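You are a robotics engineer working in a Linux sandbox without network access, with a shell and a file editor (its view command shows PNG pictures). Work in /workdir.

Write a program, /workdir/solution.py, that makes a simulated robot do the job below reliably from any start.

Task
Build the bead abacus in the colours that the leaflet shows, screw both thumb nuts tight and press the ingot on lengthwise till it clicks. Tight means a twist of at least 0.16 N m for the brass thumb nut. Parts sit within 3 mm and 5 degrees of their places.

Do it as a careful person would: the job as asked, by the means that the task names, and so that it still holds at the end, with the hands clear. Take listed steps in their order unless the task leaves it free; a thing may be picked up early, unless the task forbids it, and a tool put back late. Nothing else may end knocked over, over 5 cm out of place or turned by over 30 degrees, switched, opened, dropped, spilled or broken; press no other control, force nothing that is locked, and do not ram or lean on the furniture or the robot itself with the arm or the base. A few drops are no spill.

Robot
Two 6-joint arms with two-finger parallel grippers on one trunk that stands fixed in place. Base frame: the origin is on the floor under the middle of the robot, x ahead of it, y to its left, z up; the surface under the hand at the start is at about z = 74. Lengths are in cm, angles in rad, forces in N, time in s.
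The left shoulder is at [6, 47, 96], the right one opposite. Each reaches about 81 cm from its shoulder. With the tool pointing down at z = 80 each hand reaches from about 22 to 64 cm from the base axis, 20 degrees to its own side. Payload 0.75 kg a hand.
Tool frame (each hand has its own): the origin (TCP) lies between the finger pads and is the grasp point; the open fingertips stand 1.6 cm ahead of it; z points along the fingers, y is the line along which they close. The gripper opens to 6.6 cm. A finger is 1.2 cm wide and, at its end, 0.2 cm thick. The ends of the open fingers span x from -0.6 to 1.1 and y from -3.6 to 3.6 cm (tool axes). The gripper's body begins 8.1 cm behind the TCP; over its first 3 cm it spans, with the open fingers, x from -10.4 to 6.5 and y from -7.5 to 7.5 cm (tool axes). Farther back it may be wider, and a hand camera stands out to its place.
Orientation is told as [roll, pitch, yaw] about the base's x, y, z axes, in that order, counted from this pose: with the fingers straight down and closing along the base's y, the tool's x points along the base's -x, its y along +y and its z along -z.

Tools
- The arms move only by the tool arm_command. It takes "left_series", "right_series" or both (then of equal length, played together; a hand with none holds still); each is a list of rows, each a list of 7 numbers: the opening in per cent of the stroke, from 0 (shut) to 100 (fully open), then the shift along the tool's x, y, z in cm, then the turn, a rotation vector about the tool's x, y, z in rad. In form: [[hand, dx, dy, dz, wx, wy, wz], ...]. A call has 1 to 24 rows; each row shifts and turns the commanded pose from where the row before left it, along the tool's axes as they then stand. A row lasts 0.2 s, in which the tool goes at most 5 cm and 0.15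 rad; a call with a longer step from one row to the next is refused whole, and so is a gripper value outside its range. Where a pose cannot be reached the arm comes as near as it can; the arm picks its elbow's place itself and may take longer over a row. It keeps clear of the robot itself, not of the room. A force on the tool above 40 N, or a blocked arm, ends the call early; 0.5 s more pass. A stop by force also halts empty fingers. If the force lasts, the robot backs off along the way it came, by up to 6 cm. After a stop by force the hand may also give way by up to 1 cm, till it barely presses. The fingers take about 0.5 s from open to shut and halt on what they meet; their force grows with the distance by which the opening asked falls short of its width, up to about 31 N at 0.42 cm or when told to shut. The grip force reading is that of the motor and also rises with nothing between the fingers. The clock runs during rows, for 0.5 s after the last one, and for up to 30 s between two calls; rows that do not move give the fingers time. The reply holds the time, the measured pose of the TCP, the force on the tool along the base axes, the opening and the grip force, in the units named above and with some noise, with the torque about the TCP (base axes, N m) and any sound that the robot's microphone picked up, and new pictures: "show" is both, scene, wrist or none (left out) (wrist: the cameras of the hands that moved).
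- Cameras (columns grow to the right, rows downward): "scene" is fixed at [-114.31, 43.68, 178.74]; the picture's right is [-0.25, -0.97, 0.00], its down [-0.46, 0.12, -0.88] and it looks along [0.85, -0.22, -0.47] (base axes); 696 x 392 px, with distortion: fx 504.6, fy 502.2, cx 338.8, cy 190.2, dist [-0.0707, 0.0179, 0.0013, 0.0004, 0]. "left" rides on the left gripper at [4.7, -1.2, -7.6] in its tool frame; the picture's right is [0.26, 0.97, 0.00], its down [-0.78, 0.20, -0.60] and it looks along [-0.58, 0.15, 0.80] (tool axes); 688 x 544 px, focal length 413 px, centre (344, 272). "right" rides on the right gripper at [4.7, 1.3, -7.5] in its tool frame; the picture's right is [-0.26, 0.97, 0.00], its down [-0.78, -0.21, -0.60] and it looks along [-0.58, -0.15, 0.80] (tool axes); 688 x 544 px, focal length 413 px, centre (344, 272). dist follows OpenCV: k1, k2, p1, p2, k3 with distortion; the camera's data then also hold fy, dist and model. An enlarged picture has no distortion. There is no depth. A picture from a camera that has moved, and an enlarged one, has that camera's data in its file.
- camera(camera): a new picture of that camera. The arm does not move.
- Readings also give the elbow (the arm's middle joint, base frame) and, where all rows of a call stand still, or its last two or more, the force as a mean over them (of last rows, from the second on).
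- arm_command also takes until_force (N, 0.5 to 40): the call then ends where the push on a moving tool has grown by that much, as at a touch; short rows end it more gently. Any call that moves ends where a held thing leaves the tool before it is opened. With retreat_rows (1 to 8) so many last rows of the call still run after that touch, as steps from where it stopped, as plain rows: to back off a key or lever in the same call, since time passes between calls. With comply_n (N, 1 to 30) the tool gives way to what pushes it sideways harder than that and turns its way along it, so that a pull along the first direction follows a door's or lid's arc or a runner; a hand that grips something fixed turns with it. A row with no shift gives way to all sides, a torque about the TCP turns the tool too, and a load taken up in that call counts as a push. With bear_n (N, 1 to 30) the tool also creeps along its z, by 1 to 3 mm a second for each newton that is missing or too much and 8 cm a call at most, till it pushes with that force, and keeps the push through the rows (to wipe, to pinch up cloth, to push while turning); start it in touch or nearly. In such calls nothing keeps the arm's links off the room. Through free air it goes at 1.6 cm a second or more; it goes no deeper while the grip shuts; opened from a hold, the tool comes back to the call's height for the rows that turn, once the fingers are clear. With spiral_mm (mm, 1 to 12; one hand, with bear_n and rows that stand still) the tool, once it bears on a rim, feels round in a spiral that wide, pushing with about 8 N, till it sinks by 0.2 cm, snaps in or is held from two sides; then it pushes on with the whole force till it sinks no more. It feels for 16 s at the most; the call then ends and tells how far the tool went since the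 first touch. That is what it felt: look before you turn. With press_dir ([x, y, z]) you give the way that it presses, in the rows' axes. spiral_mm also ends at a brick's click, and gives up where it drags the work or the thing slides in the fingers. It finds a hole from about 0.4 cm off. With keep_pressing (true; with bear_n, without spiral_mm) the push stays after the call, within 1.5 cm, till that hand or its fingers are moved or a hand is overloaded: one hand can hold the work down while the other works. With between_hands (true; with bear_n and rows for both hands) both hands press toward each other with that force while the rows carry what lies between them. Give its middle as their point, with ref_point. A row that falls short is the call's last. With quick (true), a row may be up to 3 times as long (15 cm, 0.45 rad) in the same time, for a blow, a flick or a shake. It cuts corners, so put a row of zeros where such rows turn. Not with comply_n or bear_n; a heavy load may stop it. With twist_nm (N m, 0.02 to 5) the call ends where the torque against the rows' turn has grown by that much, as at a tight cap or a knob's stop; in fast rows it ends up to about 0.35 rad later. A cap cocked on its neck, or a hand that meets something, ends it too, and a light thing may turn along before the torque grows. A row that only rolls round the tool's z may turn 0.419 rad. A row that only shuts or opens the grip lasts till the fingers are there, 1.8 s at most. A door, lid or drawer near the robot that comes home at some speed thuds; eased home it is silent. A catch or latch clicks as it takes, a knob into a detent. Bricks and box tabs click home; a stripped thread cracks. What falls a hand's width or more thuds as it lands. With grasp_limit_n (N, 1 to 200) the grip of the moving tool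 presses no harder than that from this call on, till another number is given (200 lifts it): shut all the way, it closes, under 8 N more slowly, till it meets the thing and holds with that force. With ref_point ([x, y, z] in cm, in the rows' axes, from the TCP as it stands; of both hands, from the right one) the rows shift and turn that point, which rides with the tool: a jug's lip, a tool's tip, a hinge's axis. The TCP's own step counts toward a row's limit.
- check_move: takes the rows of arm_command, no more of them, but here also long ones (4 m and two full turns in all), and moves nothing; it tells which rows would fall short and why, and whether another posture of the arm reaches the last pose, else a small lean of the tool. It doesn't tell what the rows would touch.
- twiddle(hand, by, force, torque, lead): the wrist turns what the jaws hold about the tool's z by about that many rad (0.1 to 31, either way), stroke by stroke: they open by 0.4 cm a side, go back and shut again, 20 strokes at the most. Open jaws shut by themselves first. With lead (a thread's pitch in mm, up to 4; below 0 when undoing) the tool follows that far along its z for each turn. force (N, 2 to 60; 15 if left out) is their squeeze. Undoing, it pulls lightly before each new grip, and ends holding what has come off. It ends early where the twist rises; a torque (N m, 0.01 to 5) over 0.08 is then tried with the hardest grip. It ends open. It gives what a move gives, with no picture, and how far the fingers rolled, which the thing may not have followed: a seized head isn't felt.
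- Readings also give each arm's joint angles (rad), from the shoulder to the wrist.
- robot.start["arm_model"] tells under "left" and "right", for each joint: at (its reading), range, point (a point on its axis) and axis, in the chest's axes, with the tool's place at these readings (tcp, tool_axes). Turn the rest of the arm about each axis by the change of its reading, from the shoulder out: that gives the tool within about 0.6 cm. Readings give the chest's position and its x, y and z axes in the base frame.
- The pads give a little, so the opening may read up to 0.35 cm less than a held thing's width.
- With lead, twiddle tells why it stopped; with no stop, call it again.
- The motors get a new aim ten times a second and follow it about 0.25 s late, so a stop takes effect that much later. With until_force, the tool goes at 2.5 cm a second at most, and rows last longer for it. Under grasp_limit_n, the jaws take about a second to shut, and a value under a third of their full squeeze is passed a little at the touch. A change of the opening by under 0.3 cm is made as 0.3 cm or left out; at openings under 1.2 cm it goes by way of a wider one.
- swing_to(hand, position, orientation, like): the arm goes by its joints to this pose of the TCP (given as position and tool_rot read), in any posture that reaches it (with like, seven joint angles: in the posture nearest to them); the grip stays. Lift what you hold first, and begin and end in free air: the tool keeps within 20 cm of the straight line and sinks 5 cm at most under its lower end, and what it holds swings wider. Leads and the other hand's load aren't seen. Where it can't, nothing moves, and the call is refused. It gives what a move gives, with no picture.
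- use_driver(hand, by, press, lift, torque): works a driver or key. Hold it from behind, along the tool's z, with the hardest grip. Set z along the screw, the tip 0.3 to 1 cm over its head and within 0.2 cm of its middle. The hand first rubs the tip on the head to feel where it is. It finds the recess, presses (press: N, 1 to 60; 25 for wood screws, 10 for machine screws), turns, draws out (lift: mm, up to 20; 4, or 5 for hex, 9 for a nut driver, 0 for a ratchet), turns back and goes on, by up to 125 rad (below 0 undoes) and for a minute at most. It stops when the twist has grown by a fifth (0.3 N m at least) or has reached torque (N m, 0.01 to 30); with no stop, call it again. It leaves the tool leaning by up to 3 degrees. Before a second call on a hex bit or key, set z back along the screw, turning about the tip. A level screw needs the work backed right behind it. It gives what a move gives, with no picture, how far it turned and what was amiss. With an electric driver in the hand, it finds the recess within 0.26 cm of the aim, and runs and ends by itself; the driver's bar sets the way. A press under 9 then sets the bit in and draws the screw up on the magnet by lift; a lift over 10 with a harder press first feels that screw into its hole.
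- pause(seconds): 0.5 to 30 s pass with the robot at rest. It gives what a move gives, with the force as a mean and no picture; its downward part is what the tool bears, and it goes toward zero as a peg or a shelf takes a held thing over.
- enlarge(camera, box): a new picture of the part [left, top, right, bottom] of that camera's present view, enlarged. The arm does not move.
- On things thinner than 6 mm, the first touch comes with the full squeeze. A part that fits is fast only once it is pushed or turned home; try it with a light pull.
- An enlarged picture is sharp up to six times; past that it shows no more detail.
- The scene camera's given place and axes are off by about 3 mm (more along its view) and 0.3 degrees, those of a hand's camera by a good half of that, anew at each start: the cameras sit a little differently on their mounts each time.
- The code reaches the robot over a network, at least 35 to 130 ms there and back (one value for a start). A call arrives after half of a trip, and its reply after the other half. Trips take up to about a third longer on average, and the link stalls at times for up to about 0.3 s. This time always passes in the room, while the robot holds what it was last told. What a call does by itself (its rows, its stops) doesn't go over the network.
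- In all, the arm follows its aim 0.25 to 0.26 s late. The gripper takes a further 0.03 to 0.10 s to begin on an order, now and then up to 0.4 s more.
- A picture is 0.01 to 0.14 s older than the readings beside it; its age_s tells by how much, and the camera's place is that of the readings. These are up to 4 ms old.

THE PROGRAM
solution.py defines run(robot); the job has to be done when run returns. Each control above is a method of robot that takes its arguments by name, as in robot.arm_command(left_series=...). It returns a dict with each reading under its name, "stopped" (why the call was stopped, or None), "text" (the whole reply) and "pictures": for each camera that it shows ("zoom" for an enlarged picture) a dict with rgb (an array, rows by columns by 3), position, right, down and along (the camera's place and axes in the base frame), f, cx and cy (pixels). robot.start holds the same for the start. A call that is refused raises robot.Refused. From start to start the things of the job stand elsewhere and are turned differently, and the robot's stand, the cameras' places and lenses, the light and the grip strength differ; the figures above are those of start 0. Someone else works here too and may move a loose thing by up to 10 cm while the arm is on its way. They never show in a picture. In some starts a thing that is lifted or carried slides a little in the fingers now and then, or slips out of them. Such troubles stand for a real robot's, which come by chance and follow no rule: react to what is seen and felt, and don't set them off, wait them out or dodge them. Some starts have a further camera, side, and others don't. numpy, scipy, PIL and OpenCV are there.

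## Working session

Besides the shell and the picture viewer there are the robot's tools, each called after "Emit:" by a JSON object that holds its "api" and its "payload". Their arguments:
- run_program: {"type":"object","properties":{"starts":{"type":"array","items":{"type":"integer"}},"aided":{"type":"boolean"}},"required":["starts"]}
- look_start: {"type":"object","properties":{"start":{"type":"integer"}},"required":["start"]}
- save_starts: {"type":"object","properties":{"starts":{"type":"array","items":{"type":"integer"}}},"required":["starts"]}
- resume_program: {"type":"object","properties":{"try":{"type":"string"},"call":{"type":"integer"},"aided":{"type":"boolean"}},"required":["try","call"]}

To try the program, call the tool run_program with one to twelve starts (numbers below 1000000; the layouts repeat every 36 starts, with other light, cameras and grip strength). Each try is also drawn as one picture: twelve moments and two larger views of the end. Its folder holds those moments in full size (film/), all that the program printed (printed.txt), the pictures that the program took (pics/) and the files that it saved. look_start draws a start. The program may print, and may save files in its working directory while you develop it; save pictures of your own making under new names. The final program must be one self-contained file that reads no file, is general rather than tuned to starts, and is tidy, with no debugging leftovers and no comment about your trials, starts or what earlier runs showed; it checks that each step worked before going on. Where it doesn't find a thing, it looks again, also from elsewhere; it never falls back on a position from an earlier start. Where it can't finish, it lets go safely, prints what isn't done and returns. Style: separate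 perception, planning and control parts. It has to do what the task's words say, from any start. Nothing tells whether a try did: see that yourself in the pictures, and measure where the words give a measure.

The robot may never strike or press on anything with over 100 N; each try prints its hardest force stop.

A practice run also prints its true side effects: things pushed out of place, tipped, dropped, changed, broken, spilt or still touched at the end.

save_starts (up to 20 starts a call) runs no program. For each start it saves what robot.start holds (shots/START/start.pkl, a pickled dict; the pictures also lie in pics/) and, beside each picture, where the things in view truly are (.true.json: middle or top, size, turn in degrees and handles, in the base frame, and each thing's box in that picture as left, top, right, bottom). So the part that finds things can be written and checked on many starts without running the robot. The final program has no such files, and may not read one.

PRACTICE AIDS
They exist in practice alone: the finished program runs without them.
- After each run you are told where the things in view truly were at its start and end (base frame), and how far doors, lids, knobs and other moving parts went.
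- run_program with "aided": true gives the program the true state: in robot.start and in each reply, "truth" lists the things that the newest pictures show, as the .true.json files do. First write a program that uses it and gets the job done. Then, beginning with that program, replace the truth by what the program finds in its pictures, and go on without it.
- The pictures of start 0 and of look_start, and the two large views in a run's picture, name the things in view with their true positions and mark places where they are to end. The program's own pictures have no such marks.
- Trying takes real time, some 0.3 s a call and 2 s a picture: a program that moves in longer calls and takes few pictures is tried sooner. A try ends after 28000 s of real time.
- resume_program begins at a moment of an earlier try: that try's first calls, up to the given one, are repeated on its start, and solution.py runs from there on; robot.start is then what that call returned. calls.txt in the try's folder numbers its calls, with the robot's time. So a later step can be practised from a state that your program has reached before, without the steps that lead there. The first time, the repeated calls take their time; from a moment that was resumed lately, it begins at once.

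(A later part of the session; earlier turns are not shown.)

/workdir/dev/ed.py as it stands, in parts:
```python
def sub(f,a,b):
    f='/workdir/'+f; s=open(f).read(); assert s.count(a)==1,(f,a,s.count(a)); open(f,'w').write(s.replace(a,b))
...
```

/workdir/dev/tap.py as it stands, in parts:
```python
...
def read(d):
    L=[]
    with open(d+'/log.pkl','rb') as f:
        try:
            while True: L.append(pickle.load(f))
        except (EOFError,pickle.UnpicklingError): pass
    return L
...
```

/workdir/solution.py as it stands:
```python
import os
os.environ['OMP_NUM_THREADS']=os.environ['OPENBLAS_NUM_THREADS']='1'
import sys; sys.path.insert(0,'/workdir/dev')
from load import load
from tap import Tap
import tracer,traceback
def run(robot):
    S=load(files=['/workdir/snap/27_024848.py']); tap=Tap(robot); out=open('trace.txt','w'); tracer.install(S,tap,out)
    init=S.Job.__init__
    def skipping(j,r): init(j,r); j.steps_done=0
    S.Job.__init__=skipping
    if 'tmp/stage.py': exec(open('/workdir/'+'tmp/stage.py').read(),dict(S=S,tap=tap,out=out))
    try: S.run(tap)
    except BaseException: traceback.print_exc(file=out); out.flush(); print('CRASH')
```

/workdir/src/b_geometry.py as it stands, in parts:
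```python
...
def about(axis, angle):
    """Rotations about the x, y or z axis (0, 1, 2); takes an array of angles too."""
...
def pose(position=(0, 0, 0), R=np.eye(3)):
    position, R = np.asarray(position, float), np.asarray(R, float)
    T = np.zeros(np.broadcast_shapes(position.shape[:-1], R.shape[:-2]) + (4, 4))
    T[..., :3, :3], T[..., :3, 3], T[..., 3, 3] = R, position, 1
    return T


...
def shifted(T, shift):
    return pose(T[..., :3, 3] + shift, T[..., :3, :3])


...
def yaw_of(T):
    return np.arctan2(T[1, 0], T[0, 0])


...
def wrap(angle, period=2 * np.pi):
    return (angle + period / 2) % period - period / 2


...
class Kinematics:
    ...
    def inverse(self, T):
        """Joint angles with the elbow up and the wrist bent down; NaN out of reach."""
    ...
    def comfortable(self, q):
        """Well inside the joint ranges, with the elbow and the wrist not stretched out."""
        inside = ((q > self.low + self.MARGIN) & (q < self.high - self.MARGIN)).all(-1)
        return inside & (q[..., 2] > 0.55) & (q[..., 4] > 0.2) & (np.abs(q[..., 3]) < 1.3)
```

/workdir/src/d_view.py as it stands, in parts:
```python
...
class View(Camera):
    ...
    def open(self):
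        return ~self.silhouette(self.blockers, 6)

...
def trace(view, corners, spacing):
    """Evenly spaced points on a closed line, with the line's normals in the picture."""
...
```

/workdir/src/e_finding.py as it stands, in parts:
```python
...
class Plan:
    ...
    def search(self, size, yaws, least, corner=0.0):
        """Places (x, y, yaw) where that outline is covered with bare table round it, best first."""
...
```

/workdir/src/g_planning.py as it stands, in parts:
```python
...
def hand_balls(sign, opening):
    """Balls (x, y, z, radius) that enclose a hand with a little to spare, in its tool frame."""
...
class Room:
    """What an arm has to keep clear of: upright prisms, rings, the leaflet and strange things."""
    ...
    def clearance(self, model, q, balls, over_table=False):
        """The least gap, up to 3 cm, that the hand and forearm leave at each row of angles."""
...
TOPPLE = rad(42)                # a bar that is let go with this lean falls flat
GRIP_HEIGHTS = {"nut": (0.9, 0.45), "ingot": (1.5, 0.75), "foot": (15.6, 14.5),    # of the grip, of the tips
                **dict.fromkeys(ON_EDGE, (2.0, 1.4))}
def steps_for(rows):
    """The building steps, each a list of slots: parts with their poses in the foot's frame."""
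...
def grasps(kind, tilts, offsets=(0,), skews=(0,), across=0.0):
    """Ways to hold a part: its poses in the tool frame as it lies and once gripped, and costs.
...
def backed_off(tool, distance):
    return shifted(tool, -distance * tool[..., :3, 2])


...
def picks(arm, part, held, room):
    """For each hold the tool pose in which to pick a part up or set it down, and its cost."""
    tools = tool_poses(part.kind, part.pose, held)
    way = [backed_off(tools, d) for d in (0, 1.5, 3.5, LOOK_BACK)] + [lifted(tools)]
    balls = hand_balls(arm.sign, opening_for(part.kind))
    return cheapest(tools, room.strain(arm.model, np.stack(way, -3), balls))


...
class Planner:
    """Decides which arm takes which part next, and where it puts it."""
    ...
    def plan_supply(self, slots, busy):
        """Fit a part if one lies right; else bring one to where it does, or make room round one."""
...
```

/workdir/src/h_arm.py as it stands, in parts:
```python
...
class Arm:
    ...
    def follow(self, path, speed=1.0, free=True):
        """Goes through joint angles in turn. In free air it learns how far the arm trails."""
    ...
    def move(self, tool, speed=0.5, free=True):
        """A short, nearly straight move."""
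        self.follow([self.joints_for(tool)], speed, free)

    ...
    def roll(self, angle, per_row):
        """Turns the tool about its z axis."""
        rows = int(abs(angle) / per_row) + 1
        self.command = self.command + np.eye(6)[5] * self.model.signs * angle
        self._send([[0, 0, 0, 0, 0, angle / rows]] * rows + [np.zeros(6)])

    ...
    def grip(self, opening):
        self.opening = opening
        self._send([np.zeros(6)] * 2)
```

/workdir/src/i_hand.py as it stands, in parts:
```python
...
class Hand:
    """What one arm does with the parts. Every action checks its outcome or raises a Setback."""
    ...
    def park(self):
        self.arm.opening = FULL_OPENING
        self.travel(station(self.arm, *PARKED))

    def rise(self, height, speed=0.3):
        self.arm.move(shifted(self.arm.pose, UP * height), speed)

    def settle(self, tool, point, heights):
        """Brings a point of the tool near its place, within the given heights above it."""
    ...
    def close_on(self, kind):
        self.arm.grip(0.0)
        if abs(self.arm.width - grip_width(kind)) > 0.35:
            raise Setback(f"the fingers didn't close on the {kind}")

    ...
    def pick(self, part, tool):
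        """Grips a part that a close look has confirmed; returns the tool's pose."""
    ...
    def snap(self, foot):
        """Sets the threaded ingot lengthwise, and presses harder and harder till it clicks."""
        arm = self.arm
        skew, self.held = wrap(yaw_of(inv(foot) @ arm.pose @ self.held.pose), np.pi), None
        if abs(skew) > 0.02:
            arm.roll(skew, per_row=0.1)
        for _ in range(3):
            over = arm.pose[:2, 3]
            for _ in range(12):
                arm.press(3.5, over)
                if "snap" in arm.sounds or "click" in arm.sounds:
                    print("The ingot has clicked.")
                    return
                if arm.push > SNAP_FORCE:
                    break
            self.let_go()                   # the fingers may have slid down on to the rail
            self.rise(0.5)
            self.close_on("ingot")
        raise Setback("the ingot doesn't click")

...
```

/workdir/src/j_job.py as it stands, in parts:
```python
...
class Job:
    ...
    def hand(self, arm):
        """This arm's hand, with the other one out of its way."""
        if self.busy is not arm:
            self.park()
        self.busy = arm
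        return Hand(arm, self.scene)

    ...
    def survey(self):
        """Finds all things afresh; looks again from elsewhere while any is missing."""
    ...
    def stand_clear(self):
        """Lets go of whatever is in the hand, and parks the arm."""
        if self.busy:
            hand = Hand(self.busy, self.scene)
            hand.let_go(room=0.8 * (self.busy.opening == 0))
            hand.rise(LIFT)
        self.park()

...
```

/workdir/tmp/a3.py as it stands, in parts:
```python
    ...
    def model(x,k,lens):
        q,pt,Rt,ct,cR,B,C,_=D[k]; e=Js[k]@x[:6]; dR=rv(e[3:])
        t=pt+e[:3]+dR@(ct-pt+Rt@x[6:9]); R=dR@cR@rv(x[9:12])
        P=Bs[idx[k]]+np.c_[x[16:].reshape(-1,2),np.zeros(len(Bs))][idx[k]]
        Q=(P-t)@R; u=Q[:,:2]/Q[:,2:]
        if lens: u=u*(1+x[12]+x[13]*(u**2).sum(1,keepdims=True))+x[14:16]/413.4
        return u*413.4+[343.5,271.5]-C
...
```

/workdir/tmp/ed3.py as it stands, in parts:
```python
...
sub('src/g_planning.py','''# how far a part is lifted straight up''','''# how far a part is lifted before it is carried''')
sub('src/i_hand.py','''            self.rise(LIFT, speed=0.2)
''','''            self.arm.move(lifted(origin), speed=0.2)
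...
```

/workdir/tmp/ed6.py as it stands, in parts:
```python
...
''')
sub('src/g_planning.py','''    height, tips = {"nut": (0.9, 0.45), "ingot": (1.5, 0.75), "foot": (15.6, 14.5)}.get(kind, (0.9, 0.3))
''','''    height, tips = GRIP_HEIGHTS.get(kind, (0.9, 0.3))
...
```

```bash
cd /workdir && cat dev/ed.py | head -12; python3 - <<'EOF'
import sys; sys.path.insert(0,'dev')
from ed import sub
sub('src/g_planning.py','"ingot": (1.5, 0.75)','"ingot": (1.5, 0.9)')
sub('src/i_hand.py','''        skew, self.held = wrap(yaw_of(inv(foot) @ arm.pose @ self.held.pose), np.pi), None
        if abs(skew) > 0.02:
            arm.roll(skew, per_row=0.1)
        for _ in range(3):
''','''        held, self.held = self.held.pose, None
        if abs(skew := wrap(yaw_of(inv(foot) @ arm.pose @ held), np.pi)) > 0.02:
            arm.roll(skew, per_row=0.1)
        fresh_grip = backed_off(arm.pose, grasps("ingot", (0,))[0][0, 2, 3] - held[2, 3])
        for _ in range(3):
''')
sub('src/i_hand.py','''            self.rise(0.5)
            self.close_on("ingot")
''','''            self.settle(fresh_grip, (0, 0, 1), heights=(-0.15, 0.15))
            arm.aim(fresh_grip, (0, 0, 1), tolerance=(0.1, 0.03))
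            self.close_on("ingot")
''')
EOF
cat > tmp/stage2.py <<'EOF'
# practice only: stand the bars on edge, right them, then fit only the rail and the ingot (first grip too deep in half the starts)
import numpy as np
def say(*a): print(*a,file=out,flush=True)
normal=S.Job.attempt; done=[False]; deep=int(tap.start['left_position'][0]*100)%2
rng=np.random.default_rng(int(tap.start['left_position'][0]*100))
def stage(job):
    job.survey(); sc=job.scene; todo=set(S.BARS)
    for rnd in range(2):
      for part in [p for p in job.scene.parts if p.kind in todo]:
        sc=job.scene
        try:
            best=None
            for tl in ((0,),(-25,0,20,35)):
                held=S.grasps(part.kind,tl)[0]
                for arm in job.arms:
                    tools,c=S.picks(arm,part,held,S.Room(sc,part))
                    if c.min()<np.inf and (best is None or c.min()<best[0]): best=(c.min(),arm,tools[c.argmin()])
                if best: break
            if not best: todo.discard(part.kind); continue
            _,arm,tool=best; hand=job.hand(arm); hand.pick(part,tool); hand.rise(7); ok=False
            for ang in (1.25,-1.25,1.0,-1.0):
                T=S.shifted(arm.pose@S.pose(R=S.about(0,ang)),[0,0,1.5]); q=arm.model.inverse(T)
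                if arm.model.comfortable(q) and np.abs(q-arm.q).max()<1.7 and S.Room(sc).clearance(arm.model,np.linspace(arm.q,q,8),S.hand_balls(arm.sign,4),True).min()>0: ok=True; break
            back=arm.q
            if ok: arm.move(T,.4)
            arm.grip(5.5); arm.move(S.backed_off(arm.pose,4)); hand.rise(3); arm.follow([back]); hand.held=None; hand.rise(3); say('STAGED',part.kind,ok,ang); todo.discard(part.kind)
        except S.Setback as e:
            say('setback',e); job.stand_clear()
      job.park()
      if not todo or rnd: break
      job.survey()
def attempt(job):
    if not done[0]:
        done[0]=True; stage(job); full=S.steps_for([('red','green','red')]*5); job.steps=[full[6],full[8]]; S.STEP_NAMES[:]=['rail','ingot']
    return normal(job)
S.Job.attempt=attempt
siting=S.Planner.plan_siting; nxt=S.Planner.next_task
def next_task(p,step,busy):
    if not any(x.kind in S.ON_EDGE for x in p.scene.parts):
        t=p.plan_supply([s for s in step if s in p.slots],busy)
        if t: return t
    return nxt(p,step,busy)
S.Planner.next_task=next_task
if deep:
    good=S.GRIP_HEIGHTS['ingot']; S.GRIP_HEIGHTS['ingot']=(1.5,.4); snap=S.Hand.snap
    def snap2(h,foot): S.GRIP_HEIGHTS['ingot']=good; say('DEEP first'); return snap(h,foot)
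    S.Hand.snap=snap2
EOF
PATCH=tmp/stage2.py python3 dev/build.py dev
```

```text
def sub(f,a,b):
    f='/workdir/'+f; s=open(f).read(); assert s.count(a)==1,(f,a,s.count(a)); open(f,'w').write(s.replace(a,b))
def cut(f,a,b,new):
    """replaces from the text a up to (not including) the text b; b=None: to the end"""
    f='/workdir/'+f; s=open(f).read(); assert s.count(a)==1,(f,a,s.count(a)); i=s.index(a); j=s.index(b,i) if b else len(s); open(f,'w').write(s[:i]+new+s[j:])
/workdir/snap/27_035320.py
```

Emit:
{"api": "run_program", "payload": {"starts": [136,137,138,139,140,141,142,143], "aided": true}}

```text
start 136: the program ran to its end; ended at 385 s after 217 calls; force stops 0; side effects: none; picture: runs/035_start136/film.png
truly, at the start (base frame, cm): abacus foot middle [35.9, 0.9, 82.7], turned -89.0 degrees; abacus bead middle [52.8, 23.8, 74.8], turned -111.0 degrees; abacus bead middle [50.8, -15.0, 74.8], turned 87.0 degrees; abacus bead middle [34.1, 29.0, 74.8], turned 80.0 degrees; abacus bead middle [28.4, 22.9, 74.8], turned -16.0 degrees; abacus bead middle [37.0, -22.2, 74.8], turned -65.0 degrees; abacus bead middle [48.1, 32.8, 74.8], turned -73.0 degrees; abacus bead middle [48.4, 17.3, 74.8], turned 32.0 degrees; abacus beam middle [51.3, 2.7, 74.6], turned -81.0 degrees; abacus top rail middle [43.7, -19.1, 74.7], turned -91.0 degrees; brass thumb nut middle [34.2, 18.7, 75.1], turned -30.0 degrees; lucky ingot middle [44.9, -0.9, 75.2], turned -108.0 degrees; leaflet middle [65.8, -6.8, 87.3], turned -91.0 degrees
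truly, at the end (base frame, cm): abacus foot middle [35.9, 0.9, 82.7], turned -89.0 degrees; abacus bead middle [52.8, 23.8, 74.8], turned -111.0 degrees; abacus bead middle [50.8, -15.0, 74.8], turned 87.0 degrees; abacus bead middle [29.4, -20.1, 74.8], turned -146.0 degrees; abacus bead middle [27.6, -14.2, 74.8], turned 139.0 degrees; abacus bead middle [24.2, -25.4, 74.8], turned -170.0 degrees; abacus bead middle [37.0, -22.2, 74.8], turned -65.0 degrees; abacus bead middle [48.1, 32.8, 74.8], turned -73.0 degrees; abacus bead middle [48.4, 17.3, 74.8], turned 32.0 degrees; abacus beam middle [51.3, 2.8, 74.6], turned -81.0 degrees; abacus top rail middle [36.0, 1.0, 89.9], turned -89.0 degrees; lucky ingot middle [35.9, 0.9, 91.8], turned -90.0 degrees
The ingot has clicked.
The abacus is built.

start 137: the program ran to its end; ended at 368 s after 202 calls; force stops 0; side effects: none; picture: runs/035_start137/film.png
truly, at the start (base frame, cm): abacus foot middle [39.3, -12.4, 82.7], turned 101.0 degrees; abacus bead middle [33.4, 24.0, 74.8], turned 18.0 degrees; abacus bead middle [39.9, 4.9, 74.8], turned 45.0 degrees; abacus bead middle [22.5, 1.0, 74.8], turned 71.0 degrees; abacus bead middle [36.1, -37.9, 74.8], turned 57.0 degrees; abacus bead middle [27.0, -6.0, 74.8], turned -13.0 degrees; abacus bead middle [41.6, -42.2, 74.8], turned 176.0 degrees; abacus bead middle [50.4, 13.1, 74.8], turned -53.0 degrees; abacus bead middle [27.7, 17.0, 74.8], turned 122.0 degrees; abacus bead middle [21.3, 24.0, 74.8], turned -174.0 degrees; abacus bead middle [23.8, -33.6, 74.8], turned -12.0 degrees; abacus bead middle [30.4, -0.6, 74.8], turned 11.0 degrees; abacus bead middle [23.5, -17.0, 74.8], turned 53.0 degrees; abacus bead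 middle [39.7, 33.1, 74.8], turned 172.0 degrees; abacus bead middle [46.7, -34.8, 74.8], turned 80.0 degrees; abacus bead middle [27.5, 8.2, 74.8], turned -35.0 degrees
truly, at the end (base frame, cm): abacus foot middle [39.3, -12.4, 82.7], turned 101.0 degrees; abacus bead middle [33.4, 24.0, 74.8], turned 18.0 degrees; abacus bead middle [39.9, 4.9, 74.8], turned 45.0 degrees; abacus bead middle [22.5, 1.0, 74.8], turned 71.0 degrees; abacus bead middle [36.1, -37.9, 74.8], turned 57.0 degrees; abacus bead middle [27.0, -6.0, 74.8], turned -13.0 degrees; abacus bead middle [41.6, -42.2, 74.8], turned 176.0 degrees; abacus bead middle [50.4, 13.1, 74.8], turned -53.0 degrees; abacus bead middle [27.7, 17.0, 74.8], turned 122.0 degrees; abacus bead middle [21.3, 24.0, 74.8], turned -174.0 degrees; abacus bead middle [23.8, -33.6, 74.8], turned -12.0 degrees; abacus bead middle [30.4, -0.6, 74.8], turned 11.0 degrees; abacus bead middle [23.5, -17.0, 74.8], turned 53.0 degrees; abacus bead middle [39.7, 33.1, 74.8], turned 172.0 degrees; abacus bead middle [46.7, -34.8, 74.8], turned 80.0 degrees; abacus bead middle [27.5, 8.2, 74.8], turned -35.0 degrees
The ingot has clicked.
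The abacus is built.

start 138: the program ran to its end; ended at 261 s after 146 calls; force stops 0; side effects: none; picture: runs/035_start138/film.png
truly, at the start (base frame, cm): abacus foot middle [39.1, 16.2, 82.7], turned -88.0 degrees; abacus bead middle [22.9, 2.1, 74.8], turned 134.0 degrees; abacus bead middle [43.1, 33.3, 74.8], turned 163.0 degrees; abacus bead middle [29.3, 35.9, 74.8], turned 15.0 degrees; abacus bead middle [38.0, -17.8, 74.8], turned 102.0 degrees; abacus bead middle [50.7, 9.3, 74.8], turned 97.0 degrees; abacus bead middle [44.8, 1.5, 74.8], turned 169.0 degrees; abacus bead middle [50.3, 18.5, 74.8], turned 60.0 degrees; abacus bead middle [34.4, 53.6, 74.8], turned -45.0 degrees; abacus bead middle [37.3, 1.4, 74.8], turned 6.0 degrees; abacus bead middle [26.2, -18.5, 74.8], turned -3.0 degrees; abacus bead middle [30.8, -6.2, 74.8], turned 142.0 degrees; abacus bead middle [56.7, 8.8, 74.8], turned -108.0 degrees; abacus bead middle [38.1, -5.5, 74.8], turned -113.0 degrees; abacus bead middle [55.5, 26.0, 74.8], turned 177.0 degrees; abacus beam middle [54.8, 47.3, 74.6], turned 138.0 degrees
truly, at the end (base frame, cm): abacus foot middle [39.1, 16.2, 82.7], turned -88.0 degrees; abacus bead middle [22.9, 2.1, 74.8], turned 134.0 degrees; abacus bead middle [43.1, 33.3, 74.8], turned 163.0 degrees; abacus bead middle [29.3, 35.9, 74.8], turned 15.0 degrees; abacus bead middle [38.0, -17.8, 74.8], turned 102.0 degrees; abacus bead middle [44.8, 1.5, 74.8], turned 169.0 degrees; abacus bead middle [34.4, 53.6, 74.8], turned -45.0 degrees; abacus bead middle [37.3, 1.4, 74.8], turned 6.0 degrees; abacus bead middle [26.2, -18.5, 74.8], turned -3.0 degrees; abacus bead middle [30.8, -6.2, 74.8], turned 142.0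 degrees; abacus bead middle [56.7, 8.8, 74.8], turned -108.0 degrees; abacus bead middle [38.1, -5.5, 74.8], turned -113.0 degrees; abacus bead middle [55.5, 26.0, 74.8], turned 177.0 degrees; abacus beam middle [54.9, 47.5, 74.6], turned 140.0 degrees; abacus top rail middle [39.1, 16.2, 89.9], turned 92.0 degrees; lucky ingot middle [39.1, 16.2, 91.8], turned 92.0 degrees
The ingot has clicked.
The abacus is built.

start 139: the program ran to its end; ended at 206 s after 118 calls; force stops 0; side effects: none; picture: runs/035_start139/film.png
truly, at the start (base frame, cm): abacus foot middle [48.3, -13.4, 82.7], turned -86.0 degrees; abacus bead middle [46.9, 15.4, 74.8], turned -144.0 degrees; abacus bead middle [39.3, -4.8, 74.8], turned 106.0 degrees; abacus bead middle [59.7, 3.5, 74.8], turned -1.0 degrees; abacus bead middle [46.8, -35.7, 74.8], turned -76.0 degrees; abacus bead middle [49.3, 31.1, 74.8], turned 108.0 degrees; abacus bead middle [39.9, -26.7, 74.8], turned 31.0 degrees; abacus bead middle [46.8, 4.1, 74.8], turned 35.0 degrees; abacus bead middle [33.1, -2.6, 74.8], turned -114.0 degrees; abacus bead middle [33.3, 30.1, 74.8], turned 105.0 degrees; abacus bead middle [46.7, -41.9, 74.8], turned -52.0 degrees; abacus bead middle [66.9, -39.9, 74.8], turned -46.0 degrees; abacus bead middle [32.8, -30.1, 74.8], turned 91.0 degrees; abacus bead middle [34.3, 4.4, 74.8], turned 44.0 degrees; abacus bead middle [65.6, -20.7, 74.8], turned 46.0 degrees; abacus bead middle [34.1, 20.3, 74.8], turned 20.0 degrees
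truly, at the end (base frame, cm): abacus foot middle [47.9, -13.5, 82.7], turned -86.0 degrees; abacus bead middle [46.9, 15.4, 74.8], turned -144.0 degrees; abacus bead middle [39.3, -4.8, 74.8], turned 106.0 degrees; abacus bead middle [59.7, 3.5, 74.8], turned -1.0 degrees; abacus bead middle [46.8, -35.7, 74.8], turned -76.0 degrees; abacus bead middle [49.3, 31.1, 74.8], turned 108.0 degrees; abacus bead middle [39.9, -26.7, 74.8], turned 31.0 degrees; abacus bead middle [46.8, 4.1, 74.8], turned 35.0 degrees; abacus bead middle [33.1, -2.6, 74.8], turned -114.0 degrees; abacus bead middle [33.3, 30.1, 74.8], turned 105.0 degrees; abacus bead middle [46.7, -41.9, 74.8], turned -52.0 degrees; abacus bead middle [66.9, -39.9, 74.8], turned -46.0 degrees; abacus bead middle [32.8, -30.1, 74.8], turned 91.0 degrees; abacus bead middle [34.3, 4.4, 74.8], turned 44.0 degrees; abacus bead middle [65.6, -20.7, 74.8], turned 46.0 degrees; abacus bead middle [34.1, 20.3, 74.8], turned 20.0 degrees
The ingot has clicked.
The abacus is built.

start 140: the program ran to its end; ended at 344 s after 194 calls; force stops 0; side effects: none; picture: runs/035_start140/film.png
truly, at the start (base frame, cm): abacus foot middle [38.9, -2.5, 82.7], turned -92.0 degrees; abacus bead middle [30.9, -9.4, 74.8], turned 174.0 degrees; abacus bead middle [53.7, 21.3, 74.8], turned -71.0 degrees; abacus bead middle [31.6, -30.9, 74.8], turned 174.0 degrees; abacus bead middle [37.9, 26.2, 74.8], turned -115.0 degrees; abacus bead middle [51.9, -5.4, 74.8], turned -89.0 degrees; abacus bead middle [30.3, 29.0, 74.8], turned -20.0 degrees; abacus bead middle [33.2, 20.6, 74.8], turned 27.0 degrees; abacus bead middle [55.7, -25.0, 74.8], turned -135.0 degrees; abacus bead middle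 [39.1, -28.7, 74.8], turned -168.0 degrees; abacus bead middle [30.3, -19.6, 74.8], turned 175.0 degrees; abacus beam middle [43.7, 20.9, 74.6], turned -91.0 degrees; abacus top rail middle [48.0, -24.6, 74.7], turned -89.0 degrees; brass thumb nut middle [27.2, -26.4, 75.1], turned 80.0 degrees; brass thumb nut middle [37.6, 14.0, 75.1], turned -58.0 degrees; lucky ingot middle [58.2, 6.5, 75.2], turned 103.0 degrees
truly, at the end (base frame, cm): abacus foot middle [38.9, -2.5, 82.7], turned -92.0 degrees; abacus bead middle [30.9, -9.4, 74.8], turned 174.0 degrees; abacus bead middle [53.7, 21.3, 74.8], turned -71.0 degrees; abacus bead middle [31.6, -30.9, 74.8], turned 174.0 degrees; abacus bead middle [37.9, 26.2, 74.8], turned -115.0 degrees; abacus bead middle [51.9, -5.4, 74.8], turned -89.0 degrees; abacus bead middle [30.3, 29.0, 74.8], turned -20.0 degrees; abacus bead middle [33.2, 20.6, 74.8], turned 27.0 degrees; abacus bead middle [55.7, -25.0, 74.8], turned -135.0 degrees; abacus bead middle [39.1, -28.7, 74.8], turned -168.0 degrees; abacus bead middle [30.3, -19.6, 74.8], turned 175.0 degrees; abacus beam middle [43.7, 20.4, 74.6], turned -95.0 degrees; abacus top rail middle [38.8, -2.4, 89.9], turned -93.0 degrees; brass thumb nut middle [27.2, -26.4, 75.1], turned 80.0 degrees; brass thumb nut middle [37.6, 14.0, 75.1], turned -58.0 degrees; lucky ingot middle [38.9, -2.5, 91.8], turned -92.0 degrees
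Setback: the ingot part isn't where it was
The ingot has clicked.
The abacus is built.

start 141: the program ran to its end; ended at 425 s after 232 calls; force stops 0; side effects: none; picture: runs/035_start141/film.png
truly, at the start (base frame, cm): abacus foot middle [48.0, -6.3, 82.7], turned -90.0 degrees; abacus bead middle [32.7, 1.6, 74.8], turned -133.0 degrees; abacus bead middle [60.9, 6.4, 74.8], turned 161.0 degrees; abacus bead middle [40.3, 10.0, 74.8], turned 174.0 degrees; abacus bead middle [59.2, -15.9, 74.8], turned -35.0 degrees; abacus bead middle [26.4, 12.3, 74.8], turned -141.0 degrees; abacus bead middle [47.6, -23.0, 74.8], turned 129.0 degrees; abacus bead middle [40.4, -15.2, 74.8], turned -134.0 degrees; abacus bead middle [30.3, 24.5, 74.8], turned 38.0 degrees; abacus bead middle [32.2, 17.7, 74.8], turned -140.0 degrees; abacus bead middle [32.2, -18.2, 74.8], turned -45.0 degrees; abacus bead middle [60.6, -1.8, 74.8], turned -66.0 degrees; abacus bead middle [25.6, -13.0, 74.8], turned 132.0 degrees; abacus bead middle [38.5, -0.8, 74.8], turned -77.0 degrees; abacus bead middle [66.3, -17.2, 74.8], turned -134.0 degrees; abacus bead middle [61.0, 18.2, 74.8], turned 15.0 degrees
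truly, at the end (base frame, cm): abacus foot middle [53.7, -31.9, 82.7], turned -180.0 degrees; abacus bead middle [32.7, 1.6, 74.8], turned -133.0 degrees; abacus bead middle [60.9, 6.4, 74.8], turned 161.0 degrees; abacus bead middle [40.3, 10.0, 74.8], turned 174.0 degrees; abacus bead middle [59.2, -15.9, 74.8], turned -35.0 degrees; abacus bead middle [26.4, 12.3, 74.8], turned -141.0 degrees; abacus bead middle [47.6, -23.0, 74.8], turned 129.0 degrees; abacus bead middle [40.4, -15.2, 74.8], turned -134.0 degrees; abacus bead middle [30.3, 24.5, 74.8], turned 38.0 degrees; abacus bead middle [32.2, 17.7, 74.8], turned -140.0 degrees; abacus bead middle [32.2, -18.2, 74.8], turned -45.0 degrees; abacus bead middle [60.6, -1.8, 74.8], turned -66.0 degrees; abacus bead middle [25.6, -13.0, 74.8], turned 132.0 degrees; abacus bead middle [38.5, -0.8, 74.8], turned -77.0 degrees; abacus bead middle [66.3, -17.2, 74.8], turned -134.0 degrees; abacus bead middle [61.0, 18.2, 74.8], turned 15.0 degrees
The ingot has clicked.
The abacus is built.

start 142: the program ran to its end; ended at 642 s after 353 calls; force stops 0; side effects: none; picture: runs/035_start142/film.png
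truly, at the start (base frame, cm): abacus foot middle [46.0, -8.0, 82.7], turned -90.0 degrees; abacus bead middle [40.7, 28.1, 74.8], turned -168.0 degrees; abacus bead middle [33.5, 0.7, 74.8], turned 142.0 degrees; abacus bead middle [33.8, 18.4, 74.8], turned -71.0 degrees; abacus bead middle [54.3, -9.4, 74.8], turned 94.0 degrees; abacus bead middle [26.8, 10.9, 74.8], turned -54.0 degrees; abacus bead middle [62.5, -17.8, 74.8], turned 82.0 degrees; abacus bead middle [32.8, -11.5, 74.8], turned -94.0 degrees; abacus bead middle [41.2, 22.9, 74.8], turned -9.0 degrees; abacus bead middle [38.6, -20.4, 74.8], turned 162.0 degrees; abacus bead middle [33.9, 6.5, 74.8], turned -78.0 degrees; abacus bead middle [64.0, 10.1, 74.8], turned 27.0 degrees; abacus bead middle [46.2, 21.5, 74.8], turned -174.0 degrees; abacus beam middle [56.9, 10.2, 74.6], turned -92.0 degrees; abacus top rail middle [43.5, -38.7, 74.7], turned -2.0 degrees; brass thumb nut middle [44.7, -25.3, 75.1], turned 139.0 degrees
truly, at the end (base frame, cm): abacus foot middle [46.0, -8.0, 82.7], turned -90.0 degrees; abacus bead middle [40.7, 28.1, 74.8], turned -168.0 degrees; abacus bead middle [33.5, 0.7, 74.8], turned 142.0 degrees; abacus bead middle [33.8, 18.4, 74.8], turned -71.0 degrees; abacus bead middle [54.3, -9.4, 74.8], turned 94.0 degrees; abacus bead middle [26.8, 10.9, 74.8], turned -54.0 degrees; abacus bead middle [62.5, -17.8, 74.8], turned 82.0 degrees; abacus bead middle [32.8, -11.5, 74.8], turned -94.0 degrees; abacus bead middle [41.2, 22.9, 74.8], turned -9.0 degrees; abacus bead middle [26.1, -10.1, 74.8], turned 119.0 degrees; abacus bead middle [37.8, -50.5, 74.8], turned 142.0 degrees; abacus bead middle [38.6, -20.4, 74.8], turned 162.0 degrees; abacus bead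 middle [33.9, 6.5, 74.8], turned -78.0 degrees; abacus bead middle [64.0, 10.1, 74.8], turned 27.0 degrees; abacus bead middle [29.3, -19.4, 74.8], turned 130.0 degrees; abacus bead middle [46.2, 21.5, 74.8], turned -174.0 degrees
Setback: a part is missing or out of reach
Setback: a part is missing or out of reach
Setback: a part is missing or out of reach
Setback: a part is missing or out of reach
Setback: a part is missing or out of reach
Setback: a part is missing or out of reach
Setback: a part is missing or out of reach
Not done: ingot

start 143: the program ran to its end; ended at 238 s after 141 calls; force stops 0; side effects: none; picture: runs/035_start143/film.png
truly, at the start (base frame, cm): abacus foot middle [36.6, -14.6, 82.7], turned 177.0 degrees; abacus bead middle [50.7, 4.4, 74.8], turned 119.0 degrees; abacus bead middle [26.1, -3.2, 74.8], turned -3.0 degrees; abacus bead middle [32.4, 25.7, 74.8], turned 84.0 degrees; abacus bead middle [39.4, -30.6, 74.8], turned -163.0 degrees; abacus bead middle [30.4, -41.3, 74.8], turned -131.0 degrees; abacus bead middle [34.0, 30.8, 74.8], turned -178.0 degrees; abacus bead middle [36.2, -45.7, 74.8], turned -19.0 degrees; abacus bead middle [47.2, -2.0, 74.8], turned -21.0 degrees; abacus bead middle [30.2, 16.2, 74.8], turned -107.0 degrees; abacus bead middle [29.5, -23.1, 74.8], turned -82.0 degrees; abacus bead middle [38.4, 18.2, 74.8], turned -120.0 degrees; abacus beam middle [37.3, 8.1, 74.6], turned -161.0 degrees; abacus top rail middle [49.3, -39.0, 74.7], turned -117.0 degrees; brass thumb nut middle [32.7, -6.8, 75.1], turned -123.0 degrees; brass thumb nut middle [32.0, -31.8, 75.1], turned -28.0 degrees
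truly, at the end (base frame, cm): abacus foot middle [36.6, -14.6, 82.7], turned 177.0 degrees; abacus bead middle [50.7, 4.4, 74.8], turned 119.0 degrees; abacus bead middle [26.1, -3.2, 74.8], turned -3.0 degrees; abacus bead middle [32.4, 25.7, 74.8], turned 84.0 degrees; abacus bead middle [39.4, -30.6, 74.8], turned -163.0 degrees; abacus bead middle [52.7, -7.5, 74.8], turned 123.0 degrees; abacus bead middle [30.4, -41.3, 74.8], turned -131.0 degrees; abacus bead middle [34.0, 30.8, 74.8], turned -178.0 degrees; abacus bead middle [26.4, -30.3, 74.8], turned -146.0 degrees; abacus bead middle [36.2, -45.7, 74.8], turned -19.0 degrees; abacus bead middle [47.2, -2.0, 74.8], turned -21.0 degrees; abacus bead middle [30.2, 16.2, 74.8], turned -107.0 degrees; abacus bead middle [29.5, -23.1, 74.8], turned -82.0 degrees; abacus bead middle [38.4, 18.2, 74.8], turned -120.0 degrees; abacus beam middle [37.3, 8.2, 74.6], turned -170.0 degrees; abacus top rail middle [36.7, -14.6, 89.9], turned 176.0 degrees
The ingot has clicked.
The abacus is built.
```

```bash
cd /workdir; for d in runs/035_*; do echo "== $d"; grep -E "SETBACK|MISS|STAGED|edgewise|DEEP|setback|CRASH|Error" $d/trace.txt | grep -v "missing or out" | cut -c1-175 | head -9;  python3 - $d <<'EOF'
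import sys,re
L=open(sys.argv[1]+'/trace.txt').read().splitlines()
i=[k for k,l in enumerate(L) if 'TASK' in l and 'ingot' in l and 'slot' in l]
if i:
    s=L[i[-1]:]; p=[k for k,l in enumerate(s) if ' press ' in l]
    if p:
        h=[re.search(r'\[(.*?)\]',l).group(1) for l in s[:p[0]] if ' held ' in l and '[' in l]
        f=[]
        for l in s[p[0]:]:
            if ' press ' in l: f.append(re.search(r'F (\S+)\.\d.*z (\S+)',l).expand(r'\1@\2').replace('@92','@').replace('@93','@1')+('*' if 'snap' in l else ''))
            elif 'grip' in l: f.append('| '+l[-6:])
        print('  INGOT',h[-1],'|',' '.join(f))
EOF
done
```

```text
== runs/035_start136
STAGED beam False -1.0
STAGED rail False -1.0
  88  157.5 SURVEY rounds 2 foot [35.8 1.0] 91 {'beam': 1, 'edgewise rail': 1, 'ingot': 1, 'yellow': 3, 'white': 3, 'nut': 2, 'red': 5, 'green': 4} mounted 0
  88  157.5 TASK right edgewise rail [45.2 -18.7] tilt 0 cost 0.1 to [42 -36]
  90  167.4   part edgewise rail sup 1.00 n 184 x2 [-0.09 0.27 -0.03][-0.0 -0.0 -0.2] 
 192  344.1   thread MISS
  INGOT 0.16 0.12 2.43 | 9@1.20 11@1.19 13@1.18 16@1.10*
== runs/035_start137
STAGED rail False -1.0
STAGED beam True 1.25
DEEP first
  INGOT 0.17 0.08 1.84 | 6@.60 9@.56 13@.51 16@.35 17@.14 20@.12 22@.11 25@.11 28@.10 | w 2.50 0@1.31 -0@1.24 3@1.22 6@1.21 9@1.19 11@1.19 13@1.17 17@1.15 20@1.07*
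== runs/035_start138
STAGED rail False -1.0
STAGED beam False -1.0
DEEP first
  INGOT -0.16 0.06 1.79 | 8@.51 11@.48 13@.42 16@.30 19@.19*
== runs/035_start139
STAGED rail False -1.0
DEEP first
  INGOT -0.01 -0.02 1.92 | 8@.63 9@.62 13@.59 15@.49 16@.11*
== runs/035_start140
STAGED rail False -1.0
STAGED beam False -1.0
 109  193.1 !!!! SETBACK in pick : the ingot part isn't where it was
 175  310.1   thread MISS
  INGOT -0.00 -0.06 2.35 | 6@1.21 9@1.20 13@1.19 18@1.09*
== runs/035_start141
STAGED rail True 1.0
STAGED beam True -1.25
  90  165.1 SURVEY rounds 2 foot [48.6 -6.6] 90 {'beam': 1, 'edgewise rail': 1, 'nut': 2, 'red': 5, 'green': 4, 'yellow': 3, 'white': 3, 'ingot': 1} mounted 0
  90  165.1 TASK right edgewise rail [44.0 -32.1] tilt 0 cost 0.3 to [44 -40]
  92  174.5   part edgewise rail sup 1.00 n 186 x2 [0.23 0.12 -0.04][-0.0 0.0 -0.0] 
DEEP first
  INGOT -0.12 -0.02 1.89 | 6@.80 12@.76 15@.75 16@.41*
== runs/035_start142
STAGED rail True -1.25
STAGED beam False -1.0
  89  165.2 SURVEY rounds 2 foot [46.1 -7.5] 91 {'beam': 1, 'edgewise rail': 1, 'red': 5, 'green': 4, 'white': 3, 'yellow': 3, 'nut': 2, 'ingot': 1} mounted 0
  89  165.2 TASK right edgewise rail [44.0 -37.8] tilt 15 cost 0.8 to [44 -44]
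  91  174.5   part edgewise rail sup 0.99 n 204 x10 [0.17 -0.30 -0.03][-0.0 0.0 -0.3] 
 155  281.1   thread MISS
== runs/035_start143
STAGED rail False -1.0
STAGED beam False -1.0
  INGOT 0.05 -0.00 2.28 | 8@1.11 11@1.08 16@1.03 17@.95*
```

```bash
cd /workdir && grep -E "TASK|SURVEY" runs/035_start142/trace.txt | cut -c1-130 | head -9; grep -E "TASK|SURVEY" runs/035_start141/trace.txt | cut -c1-130; for s in 136 141 142; do grep -A12 "TASK.*edgewise" runs/035_start$s/trace.txt | cut -c1-150| grep -E "grip|held|SURVEY|part"; done
```

```text
  31   52.2 SURVEY rounds 1 foot [46.1 -7.6] 91 {'rail': 1, 'beam': 1, 'red': 5, 'yellow': 3, 'green': 4, 'nut': 2, 'white': 3, 'i
  89  165.2 SURVEY rounds 2 foot [46.1 -7.5] 91 {'beam': 1, 'edgewise rail': 1, 'red': 5, 'green': 4, 'white': 3, 'yellow': 3, 'nu
  89  165.2 TASK right edgewise rail [44.0 -37.8] tilt 15 cost 0.8 to [44 -44]
 132  246.4 SURVEY rounds 3 foot [46.1 -7.5] 91 {'rail': 1, 'beam': 1, 'red': 5, 'yellow': 3, 'nut': 2, 'ingot': 1, 'green': 4, 'w
 132  246.4 TASK right rail [43.7 -43.5] tilt 10 cost 2.8 slot [0.0 15.2]
 204  360.8 SURVEY rounds 4 foot [46.1 -7.6] 91 {'beam': 1, 'red': 5, 'green': 4, 'yellow': 3, 'nut': 2, 'white': 3, 'ingot': 1} m
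 234  416.1 SURVEY rounds 5 foot [46.2 -7.4] 91 {'beam': 1, 'green': 4, 'red': 5, 'yellow': 3, 'nut': 2, 'white': 3, 'ingot': 1} m
 264  473.4 SURVEY rounds 6 foot [46.2 -7.8] 90 {'beam': 1, 'red': 5, 'green': 4, 'yellow': 3, 'nut': 2, 'ingot': 1, 'white': 3} m
 294  529.4 SURVEY rounds 7 foot [46.1 -7.6] 91 {'beam': 1, 'red': 5, 'green': 4, 'yellow': 3, 'nut': 2, 'white': 3, 'ingot': 1} m
  31   51.8 SURVEY rounds 1 foot [48.5 -6.6] 90 {'rail': 1, 'beam': 1, 'yellow': 3, 'red': 5, 'green': 4, 'white': 3, 'nut': 2, 'i
  90  165.1 SURVEY rounds 2 foot [48.6 -6.6] 90 {'beam': 1, 'edgewise rail': 1, 'nut': 2, 'red': 5, 'green': 4, 'yellow': 3, 'whit
  90  165.1 TASK right edgewise rail [44.0 -32.1] tilt 0 cost 0.3 to [44 -40]
 133  245.2 SURVEY rounds 3 foot [48.6 -6.5] 90 {'beam': 1, 'rail': 1, 'green': 4, 'white': 3, 'nut': 2, 'red': 5, 'yellow': 3, 'i
 133  245.2 TASK right foot [48.6 -6.5] tilt 10 cost 1.0 to [54 -32]
 176  332.8 SURVEY rounds 4 foot [54.3 -32.4] 0 {'rail': 1, 'beam': 1, 'red': 5, 'nut': 2, 'green': 4, 'yellow': 3, 'white': 3, 'i
 176  332.8 TASK right rail [43.9 -40.0] tilt 0 cost 1.1 to [48 -46]
 189  359.8 TASK right rail [48.0 -46.0] tilt 0 cost 0.0 slot [0.0 15.2]
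 209  386.3 TASK right ingot [29.1 -34.7] tilt 0 cost 0.5 slot [0.0 16.6]
  90  167.4   part edgewise rail sup 1.00 n 184 x2 [-0.09 0.27 -0.03][-0.0 -0.0 -0.2] 
  93  172.2   grip w 1.36
  94  172.2   held sup 0.98 n 120 [-0.28 -0.05 2.91] d[-0.23 -0.05 0.05][1.5 -0.3 -0.0]
 132  244.3 SURVEY rounds 3 foot [35.9 0.9] 91 {'rail': 1, 'beam': 1, 'nut': 2, 'white': 3, 'green': 4, 'red': 5, 'yellow': 3, 'ingot': 1} mounted 0
 134  252.7   part rail sup 1.00 n 212 x2 [0.07 -0.21 0.18][-0.0 -0.0 -0.2]  -true[0.04 -0.09 0.18]
  92  174.5   part edgewise rail sup 1.00 n 186 x2 [0.23 0.12 -0.04][-0.0 0.0 -0.0] 
  95  179.0   grip w 1.35
  96  179.0   held sup 0.98 n 92 [-0.16 -0.21 3.31] d[-0.10 -0.21 0.35][1.9 -2.5 -0.6]
 133  245.2 SURVEY rounds 3 foot [48.6 -6.5] 90 {'beam': 1, 'rail': 1, 'green': 4, 'white': 3, 'nut': 2, 'red': 5, 'yellow': 3, 'ingot': 1} mounted 0
  91  174.5   part edgewise rail sup 0.99 n 204 x10 [0.17 -0.30 -0.03][-0.0 0.0 -0.3] 
  94  179.8   grip w 1.36
  95  179.8   held sup 0.94 n 170 [-0.77 -0.23 3.21] d[-0.15 -0.23 0.19][1.6 0.5 0.5]
 132  246.4 SURVEY rounds 3 foot [46.1 -7.5] 91 {'rail': 1, 'beam': 1, 'red': 5, 'yellow': 3, 'nut': 2, 'ingot': 1, 'green': 4, 'white': 3} mounted 0
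 134  253.6   part rail sup 1.00 n 220 x2 [0.14 -0.31 0.20][-0.0 -0.0 -0.1]  -true[0.58 0.30 0.20]
```

```bash
cd /workdir && python3 dev/build.py && python3 dev/lint.py && cp solution.py snap/final_v3b.py && python3 dev/build.py dev; python3 -c "
import random; random.seed(12)
print([36*random.randrange(2500,27000)+l for l in (18,25,26,32,0,2,3,4,5,8,11,15)])"; grep -B3 "slipped" runs/034_*/trace.txt | grep -c held; for s in 18037 37863 49733; do grep -E "TASK|slipped" runs/034_start$s/trace.txt | grep -B1 slipped | head -1 | cut -c1-80; done
```

```text
final 2269 lines
unused def run
undefined set()
long lines []
/workdir/snap/27_040732.py
[649818, 407329, 865610, 714200, 876096, 502598, 258195, 540184, 102785, 532052, 659207, 413295]
4
  33   64.8 TASK left nut [29.0 -4.1] tilt 0 cost 0.0 to [36 16]
 486  776.5 TASK right rail [48.8 -46.3] tilt 0 cost 0.2 slot [0.0 15.2]
 366  597.1 TASK left beam [54.0 20.0] tilt 0 cost 0.0 slot [0.0 10.6]
```

```bash
cd /workdir && sed -n 5,17p runs/034_start18037/trace.txt | cut -c1-170; for f in $(grep -l "slipped out" runs/*/trace.txt); do grep -E "TASK|slipped out" $f | grep -B1 "slipped out" | grep -A1 TASK | paste - - | awk -v f=$f '/perform|pick|set_down|fit/{print f,$1,$4,$5,$(NF-9),$(NF-8)}' | cut -c6-90; done | head -30; grep -h DROP runs/033_*/trace.txt | python3 -c "
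import sys,re
for l in sys.stdin:
    m=re.match(r'DROP (\d+) (\w+) (\[.*?\]) (\(.*?\))',l); t=re.search(r\"'tilt': ([\d.]+)\",l); c=re.search(r\"'centre': \[(.*?)\]\",l)
    if m.group(2) not in('beam','rail'): print(m.group(2),m.group(4),'tilt',t and t.group(1),'z',c and c.group(1).split(',')[2],end=' ; ')
"
```

```text
  33   64.8 SEEN 0 of 0 seated 0
  33   64.8 TASK left nut [29.0 -4.1] tilt 0 cost 0.0 to [36 16]
  34   71.2   travel [29 -4 82] err [0.2 -0.1 0.0] 6.4s
  35   71.2   part nut sup 0.72 n 54 x14 [-0.15 0.13 -0.01][-0.0 0.0 0.0] 
  37   74.8   settle in 1 [0.04 -0.05 0.05]
  37   74.8   aim off 0.06 in 0 lean 0.0
  38   76.0   grip w 2.18
  39   76.0   held sup 0.78 n 50 [0.07 0.04 2.01] d[-0.17 0.04 0.09][0.0 -0.6 -0.0]
  40   78.7 !!!! SETBACK in perform : a part slipped out of the left hand
  43   86.8   travel [30 45 104] err [-0.3 -0.4 -0.3] 5.0s
  73  135.9 SURVEY rounds 2 foot [40.7 -5.1] 89 {'rail': 1, 'beam': 1, 'white': 3, 'green': 4, 'red': 5, 'yellow': 3, 'nut': 2, 'ingot': 1} mounted 0
  73  135.9 SEEN 0 of 0 seated 0
  73  135.9 TASK left nut [28.6 -3.8] tilt 0 cost 0.0 to [36 16]
018_start10/trace.txt 430 left beam perform :
018_start10/trace.txt 472 left beam perform :
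023_start3/trace.txt 281 right nut set_down :
025_start135/trace.txt 71 right foot perform :
034_start18037/trace.txt 33 left nut perform :
034_start37863/trace.txt 486 right rail perform :
034_start49733/trace.txt 366 left beam perform :
nut (False, 0.81) tilt None z None ; ingot (False, -0.34) tilt None z None ; red (True, 0.59) tilt 90 z  75.3 ; white (False, -0.85) tilt 0 z  74.8 ; ingot (True, 0.59) tilt None z None ; green (False, 0.02) tilt 0 z  74.8 ; red (False, 0.62) tilt 0 z  74.8 ; nut (False, 0.8) tilt None z None ; ingot (True, -0.58) tilt None z None ; nut (True, 0.31) tilt None z None ; white (False, 0.71) tilt 0 z  74.8 ; yellow (True, 0.07) tilt 0 z  74.8 ; ingot (True, -0.25) tilt None z None ; nut (False, 0.65) tilt None z None ; nut (False, 0.47) tilt 0 z  75.1 ; yellow (True, -0.06) tilt 0 z  74.8 ; yellow (False, -0.79) tilt 0 z  74.8 ; nut (True, -0.12) tilt None z None ; nut (True, -0.27) tilt None z None ; ingot (True, 0.67) tilt None z None ; yellow (True, -0.82) tilt 180 z  74.8 ; red (False, 0.35) tilt 0 z  74.8 ; nut (False, -0.36) tilt 0 z  75.1 ; nut (True, -0.73) tilt 180 z  75.1 ; ingot (True, -0.56) tilt 74 z  75.2 ; yellow (True, -0.41) tilt 180 z  74.8 ; yellow (False, -0.63) tilt 0 z  74.8 ; nut (True, -0.47) tilt 0 z  75.1 ; white (False, -0.73) tilt 0 z  74.8 ; green (False, -0.61) tilt 0 z  74.8 ; nut (False, -0.28) tilt None z None ; nut (False, -0.23) tilt None z None ; yellow (False, 0.31) tilt 0 z  74.8 ; red (False, -0.68) tilt 0 z  74.8 ; nut (False, 0.71) tilt None z None ; ingot (False, -0.49) tilt None z None ; nut (True, -0.89) tilt None z None ; green (False, 0.53) tilt 0 z  74.8 ; red (True, -0.4) tilt 180 z  74.8 ; nut (False, 0.88) tilt None z None ; nut (False, 0.52) tilt None z None ; ingot (True, -0.11) tilt None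 z None ; yellow (False, -0.71) tilt 0 z  74.8 ; ingot (True, -0.38) tilt None z None ; nut (True, 0.5) tilt None z None ; nut (True, 0.65) tilt None z None ; green (False, -0.85) tilt 0 z  74.8 ; green (False, -0.78) tilt 180 z  74.8 ; 
```

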